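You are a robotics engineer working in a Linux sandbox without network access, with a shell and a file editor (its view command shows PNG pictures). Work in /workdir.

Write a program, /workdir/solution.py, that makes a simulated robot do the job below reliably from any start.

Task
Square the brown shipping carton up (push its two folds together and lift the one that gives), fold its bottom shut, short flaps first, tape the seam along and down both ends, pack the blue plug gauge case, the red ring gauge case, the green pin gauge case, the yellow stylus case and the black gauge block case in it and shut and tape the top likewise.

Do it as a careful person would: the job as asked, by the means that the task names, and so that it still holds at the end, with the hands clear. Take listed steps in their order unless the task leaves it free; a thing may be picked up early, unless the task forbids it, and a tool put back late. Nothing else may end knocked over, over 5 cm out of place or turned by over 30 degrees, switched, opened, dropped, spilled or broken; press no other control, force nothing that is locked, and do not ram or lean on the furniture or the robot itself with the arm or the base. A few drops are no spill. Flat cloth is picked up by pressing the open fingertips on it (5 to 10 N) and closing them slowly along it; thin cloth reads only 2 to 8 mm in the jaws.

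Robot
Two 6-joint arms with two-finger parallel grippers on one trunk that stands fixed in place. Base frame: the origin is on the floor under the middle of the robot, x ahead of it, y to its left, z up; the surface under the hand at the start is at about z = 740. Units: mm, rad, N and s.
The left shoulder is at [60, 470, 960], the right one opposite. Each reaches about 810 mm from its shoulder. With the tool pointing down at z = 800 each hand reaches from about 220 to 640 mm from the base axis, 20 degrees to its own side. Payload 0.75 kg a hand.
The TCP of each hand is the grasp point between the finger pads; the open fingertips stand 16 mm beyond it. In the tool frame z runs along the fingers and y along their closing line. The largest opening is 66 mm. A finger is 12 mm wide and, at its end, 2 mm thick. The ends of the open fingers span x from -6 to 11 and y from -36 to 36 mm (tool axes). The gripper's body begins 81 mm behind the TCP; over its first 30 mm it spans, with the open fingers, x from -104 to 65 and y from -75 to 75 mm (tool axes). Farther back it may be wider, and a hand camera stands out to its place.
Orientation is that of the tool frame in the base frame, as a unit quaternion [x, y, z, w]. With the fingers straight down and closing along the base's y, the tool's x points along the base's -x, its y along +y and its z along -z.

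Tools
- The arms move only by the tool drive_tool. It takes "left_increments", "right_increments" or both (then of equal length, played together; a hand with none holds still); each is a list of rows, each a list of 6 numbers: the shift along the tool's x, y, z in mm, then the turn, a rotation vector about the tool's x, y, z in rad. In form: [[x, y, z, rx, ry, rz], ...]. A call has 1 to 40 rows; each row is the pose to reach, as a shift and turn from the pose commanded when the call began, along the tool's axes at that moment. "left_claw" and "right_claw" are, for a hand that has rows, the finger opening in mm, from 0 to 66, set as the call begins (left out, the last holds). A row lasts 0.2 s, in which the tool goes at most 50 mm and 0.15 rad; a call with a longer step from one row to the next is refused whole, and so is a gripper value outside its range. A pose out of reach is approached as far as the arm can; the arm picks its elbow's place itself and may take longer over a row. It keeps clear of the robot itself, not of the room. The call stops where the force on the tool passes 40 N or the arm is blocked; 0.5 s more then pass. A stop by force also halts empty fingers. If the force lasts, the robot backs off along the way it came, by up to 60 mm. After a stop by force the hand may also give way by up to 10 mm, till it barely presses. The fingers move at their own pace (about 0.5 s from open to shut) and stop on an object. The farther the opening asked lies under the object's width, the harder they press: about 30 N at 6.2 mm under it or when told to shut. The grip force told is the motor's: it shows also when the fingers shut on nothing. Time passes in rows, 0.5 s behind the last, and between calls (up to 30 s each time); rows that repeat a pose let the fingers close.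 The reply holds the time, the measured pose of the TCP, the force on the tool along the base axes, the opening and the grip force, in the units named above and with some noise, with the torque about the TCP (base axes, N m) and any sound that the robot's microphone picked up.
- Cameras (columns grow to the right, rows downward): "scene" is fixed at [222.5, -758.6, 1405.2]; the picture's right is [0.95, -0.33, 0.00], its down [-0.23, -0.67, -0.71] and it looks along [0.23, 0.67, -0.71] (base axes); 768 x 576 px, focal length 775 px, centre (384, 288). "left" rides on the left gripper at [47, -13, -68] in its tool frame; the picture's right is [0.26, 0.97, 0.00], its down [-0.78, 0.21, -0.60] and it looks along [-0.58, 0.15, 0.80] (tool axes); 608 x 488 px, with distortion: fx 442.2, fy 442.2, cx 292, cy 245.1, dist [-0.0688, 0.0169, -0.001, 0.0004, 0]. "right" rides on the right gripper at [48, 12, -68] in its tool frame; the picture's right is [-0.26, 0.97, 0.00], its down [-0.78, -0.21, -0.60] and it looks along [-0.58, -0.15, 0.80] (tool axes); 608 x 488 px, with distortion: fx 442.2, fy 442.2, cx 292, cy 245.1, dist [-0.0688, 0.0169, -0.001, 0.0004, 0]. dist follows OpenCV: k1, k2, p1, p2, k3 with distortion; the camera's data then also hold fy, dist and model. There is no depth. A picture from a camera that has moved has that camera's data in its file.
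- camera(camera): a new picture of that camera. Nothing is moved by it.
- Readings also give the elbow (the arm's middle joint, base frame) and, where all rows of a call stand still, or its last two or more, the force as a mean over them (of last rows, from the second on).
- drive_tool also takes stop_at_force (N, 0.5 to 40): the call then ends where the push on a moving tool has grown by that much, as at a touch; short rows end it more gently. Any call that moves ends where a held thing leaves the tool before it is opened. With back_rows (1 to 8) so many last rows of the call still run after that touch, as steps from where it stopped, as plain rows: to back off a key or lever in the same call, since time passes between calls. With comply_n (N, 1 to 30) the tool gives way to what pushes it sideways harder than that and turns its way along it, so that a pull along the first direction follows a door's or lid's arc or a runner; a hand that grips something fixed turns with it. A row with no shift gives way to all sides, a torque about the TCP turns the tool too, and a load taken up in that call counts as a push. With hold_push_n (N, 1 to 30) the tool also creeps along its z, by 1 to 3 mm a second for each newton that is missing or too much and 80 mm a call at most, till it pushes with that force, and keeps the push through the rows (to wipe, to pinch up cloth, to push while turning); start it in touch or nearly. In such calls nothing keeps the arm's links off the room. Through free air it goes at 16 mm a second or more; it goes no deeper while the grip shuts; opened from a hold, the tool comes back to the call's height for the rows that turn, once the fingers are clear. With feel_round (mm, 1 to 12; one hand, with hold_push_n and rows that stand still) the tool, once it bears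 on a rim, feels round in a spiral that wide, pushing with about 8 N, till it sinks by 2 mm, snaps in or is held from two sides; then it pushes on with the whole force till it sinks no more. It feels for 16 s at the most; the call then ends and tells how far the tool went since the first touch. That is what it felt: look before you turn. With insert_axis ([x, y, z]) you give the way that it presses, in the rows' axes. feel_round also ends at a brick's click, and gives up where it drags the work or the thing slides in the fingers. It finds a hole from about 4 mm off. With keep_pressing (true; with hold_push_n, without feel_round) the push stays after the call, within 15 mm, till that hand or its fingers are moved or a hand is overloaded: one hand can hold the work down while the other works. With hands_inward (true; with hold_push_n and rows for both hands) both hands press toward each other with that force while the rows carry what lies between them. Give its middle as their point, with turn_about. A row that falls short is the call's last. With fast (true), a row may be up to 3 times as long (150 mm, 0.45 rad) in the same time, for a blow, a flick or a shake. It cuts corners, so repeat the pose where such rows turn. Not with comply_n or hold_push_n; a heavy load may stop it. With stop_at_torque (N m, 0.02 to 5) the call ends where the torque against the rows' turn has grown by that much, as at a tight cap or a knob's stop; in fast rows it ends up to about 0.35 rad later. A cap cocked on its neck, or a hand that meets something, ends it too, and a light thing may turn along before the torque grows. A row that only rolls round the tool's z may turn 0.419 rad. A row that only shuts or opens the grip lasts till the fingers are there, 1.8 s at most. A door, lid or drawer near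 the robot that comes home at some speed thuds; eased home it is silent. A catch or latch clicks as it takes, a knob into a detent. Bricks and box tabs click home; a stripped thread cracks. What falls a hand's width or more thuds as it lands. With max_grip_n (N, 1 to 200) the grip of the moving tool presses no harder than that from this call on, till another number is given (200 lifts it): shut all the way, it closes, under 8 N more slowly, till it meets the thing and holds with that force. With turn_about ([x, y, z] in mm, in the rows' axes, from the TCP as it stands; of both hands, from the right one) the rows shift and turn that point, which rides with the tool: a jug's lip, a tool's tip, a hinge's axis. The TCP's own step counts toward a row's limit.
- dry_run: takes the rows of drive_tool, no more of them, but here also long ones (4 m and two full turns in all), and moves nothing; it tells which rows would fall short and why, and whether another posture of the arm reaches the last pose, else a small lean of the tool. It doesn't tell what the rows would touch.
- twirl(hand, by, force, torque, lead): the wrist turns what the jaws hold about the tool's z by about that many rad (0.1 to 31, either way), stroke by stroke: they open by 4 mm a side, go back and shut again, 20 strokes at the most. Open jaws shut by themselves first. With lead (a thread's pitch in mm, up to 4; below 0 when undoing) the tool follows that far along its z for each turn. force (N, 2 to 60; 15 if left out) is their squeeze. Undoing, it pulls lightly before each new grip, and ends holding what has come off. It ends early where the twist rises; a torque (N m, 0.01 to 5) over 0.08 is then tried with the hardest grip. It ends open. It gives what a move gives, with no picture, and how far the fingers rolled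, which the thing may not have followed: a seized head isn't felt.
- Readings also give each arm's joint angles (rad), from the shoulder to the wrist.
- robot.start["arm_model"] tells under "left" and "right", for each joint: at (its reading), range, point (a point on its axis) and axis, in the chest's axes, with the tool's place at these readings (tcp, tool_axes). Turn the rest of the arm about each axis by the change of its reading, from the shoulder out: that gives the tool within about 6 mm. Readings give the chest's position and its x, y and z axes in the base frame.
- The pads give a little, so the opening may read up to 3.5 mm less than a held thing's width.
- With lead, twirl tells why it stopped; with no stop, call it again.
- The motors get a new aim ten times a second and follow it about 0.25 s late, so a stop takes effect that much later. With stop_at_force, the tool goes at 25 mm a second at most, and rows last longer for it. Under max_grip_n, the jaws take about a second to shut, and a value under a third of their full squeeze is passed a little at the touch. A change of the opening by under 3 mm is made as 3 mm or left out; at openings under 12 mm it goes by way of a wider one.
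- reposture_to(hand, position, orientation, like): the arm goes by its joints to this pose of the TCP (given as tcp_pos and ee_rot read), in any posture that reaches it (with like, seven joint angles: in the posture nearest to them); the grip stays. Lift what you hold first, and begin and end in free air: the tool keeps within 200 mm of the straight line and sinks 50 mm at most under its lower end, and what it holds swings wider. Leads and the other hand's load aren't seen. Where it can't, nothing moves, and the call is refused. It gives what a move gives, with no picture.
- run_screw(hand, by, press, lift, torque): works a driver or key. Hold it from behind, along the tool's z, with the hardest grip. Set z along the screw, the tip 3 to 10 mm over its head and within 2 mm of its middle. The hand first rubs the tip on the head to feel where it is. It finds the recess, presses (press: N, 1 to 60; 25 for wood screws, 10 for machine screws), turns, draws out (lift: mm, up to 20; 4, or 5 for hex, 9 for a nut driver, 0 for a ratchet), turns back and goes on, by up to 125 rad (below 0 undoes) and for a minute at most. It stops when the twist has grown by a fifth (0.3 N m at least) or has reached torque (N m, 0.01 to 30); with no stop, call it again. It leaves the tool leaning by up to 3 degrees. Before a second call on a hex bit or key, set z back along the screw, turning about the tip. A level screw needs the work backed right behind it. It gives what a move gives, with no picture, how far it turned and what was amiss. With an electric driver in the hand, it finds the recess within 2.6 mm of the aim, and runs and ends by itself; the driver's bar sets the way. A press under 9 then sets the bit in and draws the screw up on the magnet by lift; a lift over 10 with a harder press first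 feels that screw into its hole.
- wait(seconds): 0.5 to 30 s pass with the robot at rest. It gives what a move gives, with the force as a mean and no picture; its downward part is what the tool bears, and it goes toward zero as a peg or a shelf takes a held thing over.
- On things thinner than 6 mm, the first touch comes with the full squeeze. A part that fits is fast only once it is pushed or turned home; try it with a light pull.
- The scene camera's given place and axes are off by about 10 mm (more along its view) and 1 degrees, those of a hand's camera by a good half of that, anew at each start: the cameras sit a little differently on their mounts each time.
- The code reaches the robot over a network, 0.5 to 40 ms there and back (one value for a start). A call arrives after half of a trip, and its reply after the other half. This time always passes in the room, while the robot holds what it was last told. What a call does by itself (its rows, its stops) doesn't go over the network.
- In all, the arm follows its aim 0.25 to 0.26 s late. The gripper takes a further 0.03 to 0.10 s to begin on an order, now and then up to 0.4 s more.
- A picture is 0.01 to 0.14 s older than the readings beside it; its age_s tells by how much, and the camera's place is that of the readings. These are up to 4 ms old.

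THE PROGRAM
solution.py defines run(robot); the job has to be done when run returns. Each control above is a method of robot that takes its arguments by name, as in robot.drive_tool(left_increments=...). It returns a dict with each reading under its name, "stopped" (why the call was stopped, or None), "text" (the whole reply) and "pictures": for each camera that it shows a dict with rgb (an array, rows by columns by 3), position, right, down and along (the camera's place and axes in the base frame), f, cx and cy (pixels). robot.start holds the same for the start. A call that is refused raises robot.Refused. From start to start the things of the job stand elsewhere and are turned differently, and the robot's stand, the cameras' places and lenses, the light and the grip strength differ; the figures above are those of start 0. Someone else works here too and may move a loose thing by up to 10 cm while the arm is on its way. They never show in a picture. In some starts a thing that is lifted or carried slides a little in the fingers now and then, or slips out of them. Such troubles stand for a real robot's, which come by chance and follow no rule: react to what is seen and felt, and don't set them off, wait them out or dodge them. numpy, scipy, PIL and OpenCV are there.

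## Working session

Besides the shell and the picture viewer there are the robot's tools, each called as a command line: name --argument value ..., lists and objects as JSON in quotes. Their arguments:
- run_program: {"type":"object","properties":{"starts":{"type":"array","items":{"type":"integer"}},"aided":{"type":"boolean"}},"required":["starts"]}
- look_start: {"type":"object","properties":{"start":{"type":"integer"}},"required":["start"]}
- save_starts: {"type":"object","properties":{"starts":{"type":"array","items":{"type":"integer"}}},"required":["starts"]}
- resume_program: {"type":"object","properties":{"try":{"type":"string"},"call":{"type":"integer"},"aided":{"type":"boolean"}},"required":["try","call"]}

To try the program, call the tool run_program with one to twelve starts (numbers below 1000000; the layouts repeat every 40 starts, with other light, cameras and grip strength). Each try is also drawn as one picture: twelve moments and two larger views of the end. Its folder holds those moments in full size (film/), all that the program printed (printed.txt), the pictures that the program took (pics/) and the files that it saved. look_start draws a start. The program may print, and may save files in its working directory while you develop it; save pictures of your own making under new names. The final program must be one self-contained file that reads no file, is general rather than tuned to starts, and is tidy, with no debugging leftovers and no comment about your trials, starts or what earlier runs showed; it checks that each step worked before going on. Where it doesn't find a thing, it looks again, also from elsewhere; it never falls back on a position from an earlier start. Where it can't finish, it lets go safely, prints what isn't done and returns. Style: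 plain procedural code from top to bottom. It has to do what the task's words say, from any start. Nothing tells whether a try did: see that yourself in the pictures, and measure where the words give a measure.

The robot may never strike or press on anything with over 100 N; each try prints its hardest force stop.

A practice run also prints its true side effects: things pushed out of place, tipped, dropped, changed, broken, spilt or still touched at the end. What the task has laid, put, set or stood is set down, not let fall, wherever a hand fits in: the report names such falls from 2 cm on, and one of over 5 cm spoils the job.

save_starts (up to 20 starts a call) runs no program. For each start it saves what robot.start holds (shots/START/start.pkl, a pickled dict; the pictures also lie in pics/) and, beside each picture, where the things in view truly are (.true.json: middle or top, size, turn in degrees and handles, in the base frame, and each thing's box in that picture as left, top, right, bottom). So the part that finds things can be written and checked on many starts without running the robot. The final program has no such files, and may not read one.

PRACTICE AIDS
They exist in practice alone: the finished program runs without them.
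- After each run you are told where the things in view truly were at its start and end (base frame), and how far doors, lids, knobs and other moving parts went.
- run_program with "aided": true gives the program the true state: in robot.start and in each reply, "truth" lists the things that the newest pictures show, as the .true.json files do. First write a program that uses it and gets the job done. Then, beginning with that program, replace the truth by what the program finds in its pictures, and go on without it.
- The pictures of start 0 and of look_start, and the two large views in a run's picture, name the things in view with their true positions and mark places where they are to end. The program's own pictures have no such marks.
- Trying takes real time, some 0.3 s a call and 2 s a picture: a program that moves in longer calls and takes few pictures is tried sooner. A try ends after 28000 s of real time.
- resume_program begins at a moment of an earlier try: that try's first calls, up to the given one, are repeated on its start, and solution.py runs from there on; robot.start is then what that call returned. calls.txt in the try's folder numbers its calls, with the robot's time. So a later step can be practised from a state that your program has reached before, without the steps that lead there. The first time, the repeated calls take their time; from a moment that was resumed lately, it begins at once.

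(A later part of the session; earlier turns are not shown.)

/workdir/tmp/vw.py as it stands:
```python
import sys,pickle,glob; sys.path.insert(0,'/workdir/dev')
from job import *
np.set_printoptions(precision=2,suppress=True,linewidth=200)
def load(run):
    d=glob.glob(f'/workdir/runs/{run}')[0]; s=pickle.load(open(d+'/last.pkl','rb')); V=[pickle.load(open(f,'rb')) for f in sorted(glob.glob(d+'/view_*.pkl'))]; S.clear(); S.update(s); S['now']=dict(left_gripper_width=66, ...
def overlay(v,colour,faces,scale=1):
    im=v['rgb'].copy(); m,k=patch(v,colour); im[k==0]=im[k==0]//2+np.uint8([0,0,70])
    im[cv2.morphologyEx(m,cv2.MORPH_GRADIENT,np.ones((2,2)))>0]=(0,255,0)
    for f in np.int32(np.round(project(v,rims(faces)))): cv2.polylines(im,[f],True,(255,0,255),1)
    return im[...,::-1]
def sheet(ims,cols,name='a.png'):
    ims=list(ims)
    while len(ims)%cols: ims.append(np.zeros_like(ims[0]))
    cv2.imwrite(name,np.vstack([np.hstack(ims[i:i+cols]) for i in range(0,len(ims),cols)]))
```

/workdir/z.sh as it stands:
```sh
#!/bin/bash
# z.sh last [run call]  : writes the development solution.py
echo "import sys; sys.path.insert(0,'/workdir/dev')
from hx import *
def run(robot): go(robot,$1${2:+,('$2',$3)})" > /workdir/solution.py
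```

```bash
cd /workdir && cat dev/job.py
```

```text
from contextlib import suppress
from ways import *

SURVEY = dict(
    left=[[0.35, 0.69, 0.98, 0.8, 1.66, 0.04], [1.1, 0.25, 1.19, -0.12, 2.04, 0.49], [1.44, 0.6, 0.72, -0.91, 1.5, -2.25],
          [1.33, -0.04, 1.96, -1.12, 0.54, -1.79], [1.17, -0.68, 2.44, -0.67, 1.08, -1.02], [0.17, 0.15, 1.26, 0.65, 2.0, 0.51],
          [0.15, 0.2, 1.23, 0.78, 1.63, 1.15], [0.31, 0.08, 1.61, 0.51, 1.16, 2.48], [-0.45, -0.98, 2.71, 1.25, 1.34, 1.1]],
    right=[[0.4, 0.09, 1.61, 0.08, 1.06, -2.13], [0.79, -0.21, 1.59, -0.27, 1.96, -0.93], [1.53, 0.69, 1.09, -1.16, 1.61, -1.51],
           [1.3, -0.43, 2.8, -2.13, 0.66, -0.73], [0.94, -0.94, 2.33, -0.4, 1.19, 2.71], [0.35, -0.01, 1.38, 0.59, 1.97, 0.4],
           [0.71, 0.58, 0.98, 0.09, 1.72, 2.26], [-0.3, -0.32, 1.77, 0.38, 1.8, 0.53], [-0.79, -0.08, 1.55, 0.67, 1.77, 1.46],
           [-1.2, -0.33, 2.62, 0.98, 1.5, 0.4], [-0.82, 0.1, 1.58, 0.51, 1.96, -0.17]])


def park(*hands):
    for hand in hands:
        if length(S[hand]['q'], SURVEY[hand][-1]) > 1:
            travel(hand, fk(hand, SURVEY[hand][-1]))


def approach(ways, opening, **options):
    """Takes each hand to the first pose of its way, then all of them together along the rest."""
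    for hand, way in ways.items():
        travel(hand, way[0], opening)
    move(**{hand: way[1:] for hand, way in ways.items()}, **options)


def viewpoint(hand, subject, target, distance, height, others, rolls=range(0, 360, 40)):
    """A free pose nearby from which a hand's camera sees a thing from about this height (degrees), and not from the side of the others."""
    mind_other(hand)
    place, axes = S[hand]['lens']
    options = []
    for around in range(0, 360, 24):
        for up in (height - 12, height, height + 12):
            back = rot(Z, rad(around)) @ [cos(up), 0, sin(up)]
            alike = sum(max(back @ unit(eye - target) - 0.6, 0) for eye in others)
            hidden = max(25 - distances(target + np.outer(range(50, distance, 12), back), ('table', 'tray', subject)).min(), 0)
            for roll in rolls:
                R = frame(-back, np.cross(back, Z)) @ rot(Z, rad(roll)) @ rot([-1, -0.5, 0], 0.11) @ axes.T
                pose = target + distance * back - R @ place, R
                options.append((length(S[hand]['q'], ik(hand, *pose)) / 60 + abs(up - height) / 4 + 60 * alike + 2 * hidden, pose))
    pose = choose(options, lambda pose: (freedom(hand, *pose), pose[0][0] - 110, gaps(hand, ik(hand, *pose), 66).min() - 20), 20)
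    check(pose, f'the {hand} hand finds no place to look from')
    return pose


def look(hands, subject, target, distance, height, views=()):
    """Adds to these views a new one by each of these hands."""
    eyes = [v['eye'] for v in views]
    for hand in hands:
        p, R = viewpoint(hand, subject, target, distance, height, eyes)
        travel(hand, (p, R), 66, hold=1)
        eyes.append(p + R @ S[hand]['lens'][0])
    return list(views) + [snap(hand) for hand in hands]


def locate(hands=HANDS):
    """Looks where the carton is, what it rests on and how its walls and flaps stand."""
    (rests, known), views = S['guesses'][0], []
    middle = np.r_[known[:2], TABLE + 20 + 60 * np.sin(known[3]) + 50 * (rests == 'flaps')]
    for _ in range(3):
        for _ in range(2 // len(hands)):
            views = look(hands, 'carton', middle, 420, 50 if rests == 'side' else 42, views)
        fits = []
        for shift in [0 * X] + [rot(Z, a) @ X * 75 for a in range(6)]:
            for age, (S['rests on'], guess) in enumerate(S['guesses']):
                shut = guess[4:] > 1.5
                spread = np.r_[40, 40, 0.25, 0.01 if shut.any() or S['rests on'] == 'bottom' else 0.5 if S['rests on'] == 'side' else 0.1,
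                               np.where(shut, 0.003, 0.1)]
                fits += [(*fit(views, 'brown', carton_shape, guess + np.r_[shift, np.zeros(5)], spread, reach)[::-1], S['rests on'], age)
                         for reach in (6, 25)]
            agrees, x, S['rests on'], _ = max(fits, key=lambda f: f[0] + 0.08 * (f[3] == 0 and f[2] == rests != 'side'))
            dbg_carton(x, agrees)
            if agrees > 0.78 - 0.03 * len(views):
                S['guesses'] = []
                note_carton(on_seam(views, x) if x[4] > 1.5 and S['rests on'] != 'side' else x)
                return S['carton']
    S['rests on'] = rests
    raise Trouble('the carton is not to be seen')


def round_carton(last):
    """Places at which to look for a lost thing, from its last place on, each with the hand that looks there."""
    carton = S['carton']
    spots = [S['tray'][:2], *(carton[:2] + [[0, 0], [0, 150], [0, -150], [115, 0], [-115, 0], [0, -330]] @ sides(carton)[:, :2])]
    return [(spot, ['left' if spot[1] > carton[1] + 60 else 'right']) for spot in [last] + sorted(spots, key=lambda spot: np.linalg.norm(spot - last))]


def locate_gun():
    """Looks where the gun lies, and fetches it if it is not ready to hand. If someone has moved it, its new place is its own."""
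    for _ in range(5):
        views, centre, x = [], S['gun place'][:2] - 50 * sides(S['gun place'])[0][:2], None
        while x is None and len(views) < 2 and 'lost' not in S:
            views = look(['right'], 'gun', np.r_[centre, TABLE + 40], 330 + 90 * len(views), 70, views)
            x = find(views, 'gun', gun_shape, TABLE + 50, centre - 220, centre + 220, range(-45, 46, 5))
            dbg('gun', x if x is None else np.r_[x[:2] - (rot(Z, x[2]) @ [35, 9, 0])[:2], np.degrees(x[2])], np.array(S['dbg']) * 100, truly('red tape'))
        if x is not None:
            if S['gun seen'] and np.linalg.norm(x - S['gun place']) > 35:
                S['gun home'] = x
            S['gun seen'] = True
            note_gun(x)
            dbg('gun room', min(room(gun_lifting(x, [0, 60]), 54, ('table', 'gun', 'clutter'))))
            if min(room(gun_lifting(x, [0, 60]), 54, ('table', 'gun', 'clutter'))) > -15:
                return x
        fetch_gun(*seek_gun())
    raise Trouble('the tape gun does not come to lie ready')


def seek_gun():
    """Origin and axes of the gun, wherever it has fallen."""
    for spot, hands in round_carton(S.get('lost', S['things']['gun'][0][0][:2] if 'gun' in S['things'] else S['gun place'][:2])):
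        points = grid(spot - 350, spot + 350, 4, TABLE + 45)
        red = points[overview(look(hands, 'gun', np.r_[spot, TABLE + 45], 460, 72), 'gun', points) > 0.5]
        red = red[np.linalg.norm(red[:, :2] - S['cases']['red'][:2], axis=1) > 70]
        if len(red) < 25:
            continue
        nearest = red[np.linalg.norm(red[:, :2] - spot, axis=1).argmin()]
        target, views, last = red[np.linalg.norm(red - nearest, axis=1) < 200].mean(axis=0), [], np.zeros(12)
        for _ in range(7):
            views = look(hands, 'gun', target, 400, 60, views)
            origin, axes, agrees = find_fallen_gun(views, target)
            dbg_gun(origin, axes, agrees)
            if agrees < 0.5:
                continue
            target, found = origin + axes @ [-50, -15, 0], np.r_[origin, 60 * axes.ravel()]
            wrap_gun(origin, axes)
            if len(views) > 3 and np.linalg.norm(found - last) < 20:
                S.pop('lost', None)
                return origin, axes
            last = found
    raise Trouble('the tape gun is not to be seen')


def survey():
    """look over the table"""
    S['things'].update(table=[(np.array([500, 0, TABLE]), np.eye(3), np.array([900, 1500, 100]))],
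                       leaflet=[(np.array([608, -170, 884]), rot(Y, rad(37)), np.array([5, 600, 180]))])
    for hand in HANDS:
        restart(hand)
    park(*HANDS)
    views = []
    for hand in HANDS:
        for q in SURVEY[hand]:
            travel(hand, fk(hand, q + np.random.default_rng(len(views) + S['tries']).uniform(-0.08, 0.08, 6) * bool(S['tries'])), 66, hold=1)
            views.append(snap(hand))
        learn_camera(hand, views)
    calibrate(views)
    for hand in HANDS:
        restart(hand)
    points = grid((60, -600), (600, 300), 3, TABLE)
    S['edge'] = np.percentile(points[np.argmax(overview(views, 'white', points) > 0.6, axis=0), 0, 0], 25)
    S['rests on'] = 'side'
    flat = find(views, 'brown', flat_shape, TABLE + 8, (0, -700), (800, 300), range(-60, 61, 5))
    dbg('edge', S['edge'], 'flat', flat, np.array(S['dbg']) * 100)
    check(flat is not None, 'the flat carton is not to be seen')
    gun = find(views, 'gun', gun_shape, TABLE + 50, (0, -900), (800, flat[1]), range(-180, 180, 6))
    dbg('gun', gun, np.array(S['dbg']) * 100)
    check(gun is not None, 'the tape gun is not to be seen')
    points = grid((S['edge'], flat[1]), (800, 500), 3, TABLE + 12)
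    tray = search(overview(views, 'grey', points), points, tray_shape, rad(range(-90, 90, 3)))[0]
    note_tray(fit(views, 'grey', tray_shape, tray, np.array([15, 15, 0.2]))[0])
    S.update({'gun home': gun, 'gun seen': True, 'taped': False, 'gun': (26, 248, 0), 'guesses': [], 'cases': {}, 'lies': {c: lyings(c)[0] for c in CASES}})
    for colour, (tint, size) in S['lies'].items():
        x = find(views, tint, case_shape(tint, size), TABLE + 4 + size[2], tray - 260, tray + 260)
        dbg(colour, x, np.array(S['dbg']) * 100, truly(colour))
        check(x is not None, f'the {colour} case is not to be seen')
        note_case(colour, x)
    note_room((min(S['edge'] + 360, flat[0] - 80 * np.sin(flat[2]) + 165), flat[1] + 55), gun[1] - 150)
    note_carton(np.r_[flat, rad(2), np.zeros(4)])
    note_gun(gun)


def grip_gun(back):
    """Takes the lying gun by its handle, so many mm behind the roll."""
    x = locate_gun()
    above, near, grip = gun_lifting(x, [60, 25, 0], back)['right']
    travel('right', above, 66, hold=1)
    seen, agrees = fit([snap('right')], 'gun', gun_shape, x, np.array([15, 15, 0.15]), slack=6)
    dbg('again', seen - x, agrees)
    check(agrees > 0.5 and np.linalg.norm(seen - x) < 8, 'the tape gun has been moved')
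    S['gun seen'] = False
    move(right=[near, grip], speed=10, right_claw=54)
    settle('right')
    move(right=[grip], right_claw=0, hold=4)
    check(17 < width('right') < 28, 'the handle is not between the fingers')
    return x


def release_gun(x):
    carry('right')
    p, R = goal('right')
    move(right=[(p, R)], right_claw=50, hold=3)
    move(right=[(p - 50 * R[:, 2], R), (p - 50 * R[:, 2] + 40 * Z, R)])
    note_gun(x)


def draw_gun(to):
    """Draws the lying gun to another place by its handle."""
    for _ in range(3):
        grip_gun(90)
        move(**gun_lifting(to, [1], 90), speed=8, turn=0.04, hold=1)
        release_gun(to)
        off = locate_gun() - to
        if np.linalg.norm(off[:2]) < 12 and abs(off[2]) < 0.15:
            return
    raise Trouble('the tape gun does not slide')


def gun_rest():
    """A place beside the gun's own, clear of the work, and the lean with which the hand can lay the gun down there."""
    places = [(abs(x[0] - S['gun home'][0]) / 10 + (30 - follow) / 6, (x, follow))
              for x in S['gun home'] - 45 * Y + np.outer(range(-75, 76, 15), X) for follow in (30, 24, 18, 12)]
    place = choose(places, lambda place: room(gun_laying(*place), 22, ('carton', 'table', 'gun', 'clutter')), 10, 3 * S['tries'])
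    check(place, 'there is no room to lay the tape gun down')
    dbg('lay', place[0][:2] - S['gun home'][:2], place[1], min(room(gun_laying(*place), 22, ('carton', 'table', 'gun', 'clutter'))))
    return place


def gun_aside():
    """draw the tape gun aside"""
    draw_gun(gun_rest()[0])


def gun_back():
    """put the tape gun back"""
    def rooms(x):
        yield from room(gun_lifting(x, [0, 90], 90), 50, ('table', 'gun', 'clutter'))
        yield distances(gun_shape(x)[-1][::4], ('table', 'gun', 'stand', 'clutter')).min() - 25

    x = locate_gun()
    to = choose([(np.hypot(dx, dy) / 6, S['gun home'] + [dx, dy, 0]) for dx in (-15, 0, 15) for dy in range(0, -41, -10)], rooms, 8, 4 * S['tries'])
    check(to is not None, 'there is no room for the tape gun in its place')
    if np.linalg.norm((x - to)[:2]) > 12 or abs(x[2] - to[2]) > 0.15:
        draw_gun(to)


def stroke(hand, x, to, spots):
    """Of these spots on the flat carton, and of the leans of a hand, the way that leaves most room for sliding it; or None."""
    pairs = [[np.r_[y[:2], TABLE + 9] + spot @ sides(y) for y in (x, to)] for spot in spots]
    inward = (SHOULDER[hand] - pairs[0][0]) * [1, 1, 0]
    options = [(tilt / 3 + abs(turn) / 90 + 2 * i, sliding(*pair, lean(inward, tilt, rot(Z, rad(turn)) @ inward))) for i, pair in enumerate(pairs)
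               for tilt in (0, 7, 14, 22, 30, 38) for turn in (-90, 90, 0, -45, 45, -135, 135) if tilt < 15 or abs(turn) == 90]
    return choose(options, lambda way: room({hand: way}, 0))


def slide(**ways):
    """Presses the shut fingertips down on the flat carton and draws it along."""
    check(all(ways.values()), 'there is no room for sliding')
    approach({hand: way[:2] for hand, way in ways.items()}, 0, speed=15)
    for part, speed in ((slice(2, 3), 5), (slice(3, 4), 8), (slice(4, 6), 15)):
        move(**{hand: way[part] for hand, way in ways.items()}, speed=speed, hold=1)


def lay_out():
    """Slides the flat carton to where both hands have room at its folds. Returns its figures and the lean of the left hand."""
    for slack in range(0, 16, 3):
        x = locate()
        options = [(np.hypot(dx, dy) / 40 + 6 * bool(dx or dy or turn) + back / 8 + turn / 4, (x + np.r_[dx, dy, rad(turn), np.zeros(5)], back))
                   for dx in range(-150, 61, 15) for dy in range(-80, 61, 10) for turn in (0, 12, 24) for back in (0, 8, 16)]
        plan = choose(options, lambda option: flat_rooms(x, *option), 10, slack)
        if x[3] > 0.5:
            return x, plan[1] if plan else 0
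        if not plan:
            continue
        to = plan[0]
        dbg('plan', ints(to[:2] - x[:2]), np.degrees(to[2] - x[2]), plan[1], round(min(flat_rooms(x, *plan))))
        if np.all(to == x):
            return plan
        left = to[2] != x[2] and stroke('left', x, to, [(-100, 165), (-50, 170), (0, 175)])
        if left:
            slide(left=left, right=stroke('right', x, to, [(40, -120)]))
        else:
            to = to if to[2] == x[2] else np.r_[min(to[0], x[0] - 30), x[1:]]
            slide(right=stroke('right', x, to, [(0, 0)]))
        note_carton(to)
    raise Trouble('the carton does not come to lie where there is room to square it')


def square():
    """square the carton up"""
    x, back = lay_out()
    first, u = max(np.degrees(x[3]), 2), sides(x)[1]
    if first > 76:
        return
    above, down = (squaring(x, back, [first], 10, up) for up in (45, 0))
    for hand, opening in zip(HANDS, (0, 66)):
        travel(hand, above[hand][0], opening)
    move(**down, speed=10, hold=1)
    for angle in (25, 55, 90):
        note_carton(np.r_[x[:2] + 80 * (cos(first) - cos(angle)) * u[:2], x[2], rad(angle), x[4:]])
    move(**squaring(x, back, [first]), speed=4, hold=2)
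    stages = [first] + [angle for angle in (22, 45, 65, 76) if angle >= first]
< truncated lines 292-512 >
...)
            hang_gun(26)
        strip(True)
        S['taped'] = True
        lay_gun()
    if S['rests on'] == 'flaps':
        locate_gun()
    x = locate()
    u = sides(x)[1]
    for hand, o in zip(HANDS, (u, -u)):
        shunned = [dict(eye=top_of(x) + 400 * rot(Z, a) @ o + 250 * Z) for a in (1.4, 2.4, -2.4, -1.4)]
        tint = tape_tint(look([hand], 'carton', top_of(x) + 60 * o, 330, 42, shunned)[-1], x, o)
        dbg('tint', 100 * tint)
        S['taped'] = tint > 0.05
        check(S['taped'], f'there is no tape down the {hand} end')


def quarter_turn(second):
    """Gives the carton the first or the second quarter turn; it rolls about a point 39.4 mm from its middle toward the open flaps."""
    x, to = S['carton'], best_place(upright_rooms if second else lying_rooms)
    x = x + np.r_[39.4 * second * sides(x)[0], np.zeros(5)]
    approach(rolling(x, to, second, [0, 0], off=14), 40)
    move(**rolling(x, to, second, [0], off=2), speed=6)
    move(**rolling(x, to, second, [0], squeeze=8), speed=6, hold=2)
    if second:
        note_carton(np.r_[to, x[3], np.zeros(4)], 'bottom')
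    else:
        note_carton(np.r_[to - 39.4 * sides(to)[0], x[3:]], 'side')
    move(**rolling(x, to, second, range(0, 91, 15), 10, 8), speed=15)
    move(**rolling(x, to, second, [90], -1, 8), speed=6)
    move(**rolling(x, to, second, [90], off=14), speed=8)
    move(**rolling(x, to, second, [90], 70, off=20))
    locate()


def turn_over():
    """turn the carton over"""
    if S['rests on'] == 'flaps':
        quarter_turn(False)
    if S['rests on'] == 'side':
        quarter_turn(True)
    check(S['rests on'] == 'bottom', 'the carton does not stand on its bottom')


def spread():
    """bend the long top flaps outward"""
    x = S['carton']
    approach({hand: spreading(x, [0], 18, 50)[hand] + spreading(x, [0], 18)[hand] for hand in HANDS}, 0, speed=15)
    move(**spreading(x, [0, 12, 24, 36]), speed=6, hold=8)
    move(**spreading(x, [5]), speed=10)
    move(**spreading(x, [0], 10, 70), left_claw=14, right_claw=14)
    note_carton(np.r_[x[:4], rad([-14, 0, -14, 0])])
    locate()


def drag(to):
    """Draws the open carton to another place by its right flap."""
    x = S['carton']
    approach(dict(right=dragging(x, [80, 0])), 45, speed=15)
    move(right=[goal('right')], right_claw=0, hold=4)
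    move(right=dragging(to, [0]), speed=8, turn=0.04, hold=1)
    move(right=[goal('right')], right_claw=30, hold=3)
    move(right=dragging(to, [80]))
    note_carton(np.r_[to[:3], x[3:]])
    locate()


def make_room():
    """draw the carton aside"""
    x = S['carton']

    def rooms(to):
        yield from standing_rooms(to, 84)
        for colour in CASES:
            yield from room(packing(to, colour, 1 - 2 * (colour == 'green'), [0, 200]), 40)
        wrap_carton(to)
        yield 20 if best_grip('right', 'blue', S['cases']['blue']) else min(handover_rooms('blue', handover('blue')))

    to = choose([(2 * bool(dx or dy) + np.hypot(2 * dx, dy) / 50, x + np.r_[dx, dy, np.zeros(6)]) for dx in (0, 30, 60, -30) for dy in range(0, -181, -30)],
                rooms, 8, 3 * S['tries'])
    wrap_carton(x)
    check(to is not None, 'there is no room for packing')
    dbg('aside', (to - x)[:2])
    if np.any(to != x):
        drag(to)


def bring_back():
    """Draws the open carton to where both hands have room to shut it."""
    height = HEIGHTS[S['rests on']]
    to = best_place(closing_rooms, height)
    for _ in range(3):
        if np.linalg.norm((S['carton'][:3] - to) * [1, 1, 150]) < 20 and min(closing_rooms(S['carton'], height)) > min(8, *closing_rooms(to, height)) - 8:
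            return
        drag(to)


def spot_case(colour, tint, view):
    """Where a picture seems to show a case, or None; and whether that is inside the carton."""
    points, carton = grid((S['edge'], S['gun place'][1]), (750, 600), 2.5, TABLE + 25), S['carton']
    free = distances(points.reshape(-1, 3), ('table', 'tray', 'carton', colour)).min(axis=1).reshape(points.shape[:2]) > 10
    for size in (size for other, size in lyings(colour) if other == tint):
        x, score = search(overview([view], tint, points) * free, points, case_shape(tint, size), rad(range(-90, 90, 15)))
        inside = np.all(np.abs(sides(carton)[:, :2] @ (x[:2] - carton[:2])) < [80, 115])
        dbg('spot', tint, x, score, inside, truly(colour))
        if score > 0.3 + 0.25 * inside * (tint == 'black'):
            return x, inside
    return None, False


def measure_case(hands, colour, guess):
    """Looks from nearby whether a case is at about this place, and notes how it lies."""
    target = np.r_[guess[:2], TABLE + 20]
    views = look(hands, colour, target, 280, 60, look(hands, colour, target, 280, 60))
    fits = [(*fit(views, lies[0], case_shape(*lies, floor(guess)), guess + [0, 0, turn], np.array([20, 20, 0.4]), slack=4), lies)
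            for lies in lyings(colour) for turn in rad([0, 45, 90, 135])]
    agrees, x, lies = max(((agrees + 0.1 * (lies == lyings(colour)[0]), x, lies) for x, agrees, lies in fits), key=lambda f: f[0])
    dbg('case', x * [1, 1, 57.3], agrees, lies, truly(colour))
    if agrees > 0.68:
        S['lies'][colour] = lies
        note_case(colour, x)
    return agrees > 0.68


def locate_case(colour):
    """Looks for a case where it was last, then all round the carton, and makes out how it lies. Tells whether it is outside the carton."""
    spots, wide = round_carton(S.pop('lost', S['cases'][colour][:2])), {}
    for tint in dict(lyings(colour)):
        for i, (spot, hands) in enumerate(spots):
            wide[i] = wide.get(i) or look(hands, colour, np.r_[spot, TABLE + 30], 380, 75)
            guess, inside = spot_case(colour, tint, *wide[i])
            if inside:
                S['things'].pop(colour, None)
                return False
            if guess is not None and measure_case(hands, colour, guess):
                return True
    raise Trouble(f'the {colour} case is not to be seen')


def grip_rooms(hand, colour, x, turn, pitch):
    return room({hand: gripping(colour, x, turn, pitch, [0, 50])}, 66, ('table', colour))


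def best_grip(hand, colour, x):
    """The turn and lean in which a hand has most room at a case, or None."""
    long, wide, _ = size_of(colour)
    turns = (0, 180, 90, 270) if long == wide or hand == 'left' and long < 55 else (0, 180)
    pitches = range(-40, 41, 10) if hand == 'left' else range(-20, 21, 10)
    return choose([(abs(pitch) / 5 + abs(skew) / 3 + turn % 180 / 45, (turn + skew, pitch)) for turn in turns for pitch in pitches
                   for skew in (0, -10, 10, -20, 20)], lambda grip: grip_rooms(hand, colour, x, *grip), 10)


def handover_rooms(colour, plan):
    if not plan:
        yield -1
        return
    grip, x, pitch = plan
    foot = outline(x, *size_of(colour)[:2] / 2)
    yield foot[:, 0].min() - S['edge'] - 5
    yield distances(foot, ('table', colour)).min()
    yield from grip_rooms('left', colour, x, 90 * round(grip[0] / 90), pitch)
    yield max(min(10, *grip_rooms('right', colour, x, turn, pitch)) - pitch / 8 for turn in (0, 180) for pitch in (0, 20))


def handover(colour):
    """How the left hand takes a case, and where and in which lean it sets it down for the right one; or None."""
    grip, wall = best_grip('left', colour, S['cases'][colour]), S['carton'][1] + 119
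    return grip and choose([(np.hypot(x - 330, y - 100) / 60 + abs(more) / 8, (grip, np.array([x, wall + y, rad(yaw)]), grip[1] + more))
                            for x in range(260, 441, 20) for y in range(70, 171, 20) for yaw in range(0, 360, 30) for more in (0, -15, 15)],
                           lambda plan: handover_rooms(colour, plan), 8)


def take_case(hand, colour, grip):
    x, (tint, size) = S['cases'][colour], S['lies'][colour]
    park(HANDS[hand == 'left'])
    travel(hand, gripping(colour, x, *grip, [50])[0], 66, hold=1)
    seen, agrees = fit([snap(hand)], tint, case_shape(tint, size, floor(x)), x, np.array([15, 15, 0.25]), slack=7)
    dbg('again', colour, (seen - x) * [1, 1, 57], agrees, truly(colour))
    check(agrees > 0.55 and np.linalg.norm(seen - x) < 12, f'the {colour} case has been moved')
    move(**{hand: gripping(colour, seen, *grip, [25, 0])}, speed=8)
    settle(hand)
    move(**{hand: [goal(hand)], hand + '_claw': 0}, hold=4)
    check(-7 < width(hand) - size[1 - round(grip[0] / 90) % 2] < 12, f'the {colour} case is not between the fingers')
    S['things'].pop(colour, None)
    carry(hand, load=(1.5, PIVOT), held=[[size[0] * a, 0, grip_height(colour) - 3, 30] for a in (-0.25, 0.25)],
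          undo=lambda: put_case(hand, gripping(colour, seen, *grip, [70, 60, 12, 0]), 66))
    move(**{hand: gripping(colour, seen, *grip, [70])}, speed=12)


def put_case(hand, way, opening):
    held = width(hand)
    travel(hand, way[0], speed=30, turn=0.12)
    move(**{hand: way[1:-1]}, speed=14)
    move(**{hand: way[-1:]}, speed=5, hold=1)
    check(width(hand) > held - 8, 'the case has slipped out of the fingers')
    check(miss(hand)[2] < 18 + 4 * S['tries'], 'the case does not go down')
    carry(hand)
    move(**{hand: [goal(hand)], hand + '_claw': opening}, hold=4)
    move(**{hand: way[-2:0:-1]}, speed=16, hold=1)


def relay(colour, grip, x, pitch):
    """Has the left hand set a case down where the right one can take it."""
    dbg('relay', colour, grip, x * [1, 1, 57.3], pitch, min(handover_rooms(colour, (grip, x, pitch))))
    take_case('left', colour, grip)
    put_case('left', gripping(colour, x, 90 * round(grip[0] / 90), pitch, [70, 60, 12, -2]), 66)
    note_case(colour, x)


def nudge(name, x, half, top, worth):
    """Draws a thing by its top to where a hand has room to take it, and returns the shift; worth rates a shift."""
    def way(hand, shift):
        options = [(tilt / 8, sliding(top, top + shift, lean(toward, tilt, rot(Z, rad(turn)) @ toward))) for tilt in (0, 15, 30, 42, 52)
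                   for toward in (shift, (SHOULDER[hand] - top) * [1, 1, 0]) for turn in (-90, 90, 0, 180)]
        return choose(options, lambda way: room({hand: way[1:4]}, 0, ('table', 'clutter', name)), 8)

    def rooms(option):
        hand, shift = option
        foot = outline(x + shift, *half)
        yield max(foot[:, 0].min() - S['edge'] - 10, shift[0] / 4)
        yield distances(foot, ('table', 'tray', 'stand', 'clutter', name)).min() / 5
        yield from sliding_rooms(x, x + shift, *half, ('table', name))
        yield 10 if way(hand, shift) else -1
        yield worth(shift)

    plan = choose([(far / 30, (hand, rot(Z, a) @ X * far)) for hand in HANDS for far in (25, 50, 80, 120) for a in rad(range(0, 360, 30))], rooms, 10)
    check(plan, 'no hand has room to draw it aside')
    dbg('nudge', *plan)
    park(HANDS[plan[0] == 'left'])
    slide(**{plan[0]: way(*plan)})
    return plan[1]


def nudge_case(colour):
    x, size = S['cases'][colour], size_of(colour)
    note_case(colour, x + nudge(colour, x, size[:2] / 2, np.r_[x[:2], floor(x) + size[2] + 2],
                                lambda shift: 10 if any(best_grip(hand, colour, x + shift) for hand in HANDS) else -1))
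    check(locate_case(colour), f'the {colour} case is not where it was drawn to')


def clear_middle():
    """Pushes the first case on to the far wall by opening the fingers beside it."""
    way = parting(S['carton'], goal('right')[1], [200, 70, 20, 0])
    approach(dict(right=way), 0, speed=14)
    move(right=way[-1:], right_claw=58, hold=4)
    move(right=way[::-1], speed=14, right_claw=48)
    locate()


def pack(colour):
    """pack the {} case"""
    if S['tries'] and not locate_case(colour):
        return
    for _ in range(4):
        grip = best_grip('right', colour, S['cases'][colour])
        if grip:
            break
        plan = handover(colour)
        if plan:
            relay(colour, *plan)
        else:
            nudge_case(colour)
    check(grip, f'the right hand has no room at the {colour} case')
    way = choose([(-facing * berth(colour)[1], packing(S['carton'], colour, facing, [200, 70, 20, 0])) for facing in (1, -1)],
                 lambda way: room(way, 40, ('carton', 'table')), 20, 3 * S['tries'])
    check(way, 'the right hand has no room over the carton')
    take_case('right', colour, grip)
    put_case('right', way['right'], min(width('right') + (12 if colour == 'yellow' else 19), 66))
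    view = snap('right')
    move(right=way['right'][:1], speed=16)
    share = overview([view], 'plain' if colour == 'black' else colour, packed_top(S['carton'], colour)).mean()
    dbg('packed', colour, share)
    check(share > 0.4, f'the {colour} case is not in the carton')
    if colour == 'blue':
        clear_middle()


def finish():
    """take the hands clear"""
    park(*HANDS)


def draw_back(hand):
    """Takes a hand away from what it touches; fingers that carry nothing are opened a little first."""
    restart(hand)
    if S[hand]['undo'] and width(hand) < 15:
        S['lost'] = pose(hand)[0][:2]
    if not S[hand]['undo'] or width(hand) < 15:
        carry(hand)
        move(**{hand: [goal(hand)], hand + '_claw': min(max(width(hand), 0) + 12, 66)}, hold=2)
    mind_other(hand)
    (p, R), first = goal(hand), np.minimum(gaps(hand, S[hand]['q'], width(hand)), 10)
    way = choose([(-(back + up) / 10, [(p - back * R[:, 2], R), (p - back * R[:, 2] + up * Z, R)]) for back in (0, 25, 50) for up in (0, 40, 80, 150)],
                 lambda way: [min(margin(hand, *pose) + 3, (gaps(hand, ik(hand, *pose), width(hand)) - first).min() + 10) for pose in way], 5)
    move(**{hand: way or [(p, R)]}, speed=12)


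def set_down(hand):
    if S[hand]['undo']:
        S[hand]['undo']()


def recover():
    """After a step went wrong: frees the hands, sets down what they hold, and looks how the carton is."""
    for action in (draw_back, set_down, draw_back, park):
        for hand in HANDS[::-1]:
            with suppress(Exception):
                action(hand)
    if 'carton' in S:
        with suppress(Exception):
            locate()


def attempt(step, *arguments):
    for S['tries'] in range(7):
        try:
            if len(S.get('guesses', [])) > 1:
                locate()
            step(*arguments)
            return True
        except Exception as trouble:
            print(f'Trouble while trying to {step.__doc__.format(*arguments)}: {trouble}')
            recover()
    return False


STEPS = [(survey,), (gun_aside,), (square,), (stand_up,), (fold,), (tape_up,), (turn_over,), (spread,), (make_room,),
         *[(pack, colour) for colour in CASES], (fold,), (tape_up,), (gun_back,)]


def run(robot):
    begin(robot)
    steps = list(STEPS)
    while steps and attempt(*steps[0]):
        steps.pop(0)
    if not attempt(finish):
        steps.append((finish,))
    print('Not done: ' + '; '.join(step.__doc__.format(*arguments) for step, *arguments in steps) if steps else 'The carton is packed and taped.')
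```

```bash
cd /workdir && nproc && cat tmp/v11.py | head -50 && ./z.sh 17 && cat solution.py
```

```text
2
from vw import *
import time
for r in ('070_start57','070_start400','070_start247','070_start60','070_start118','071_start524','071_start507'):
    V=load(r); W=[v for v in V if 'survey' in v['where']]; t=[t for v in W for t in v['truth'] if 'gun' in t['name']][0]; c=np.array(t['centre'])
    S['carton']=[v for v in V if v['carton'] is not None][0]['carton']; S['rests on']='side'
    W=sorted([aim(v) for v in W],key=lambda v:np.linalg.norm(project(v,c)-[300,200]))[:4]
    o,A,q=find_fallen_gun(W,c[:2]); print(r,round(q,2),o is not None and ((o+A@[-35,-9,0]-t['centre']).round(),(o+A@[-124,-26,0]-t['handles'][0]).round(),round(np.degrees(np.arccos(A[2,2])))))
    c=S['cases']['red']; W=sorted([aim(v) for v in V if 'survey' in v['where']],key=lambda v:np.linalg.norm(project(v,np.r_[S['tray'][:2],750])-[300,200]))[:4]
    print('   tray',find_fallen_gun(W,S['tray'][:2])[2])
import sys; sys.path.insert(0,'/workdir/dev')
from hx import *
def run(robot): go(robot,17)
```

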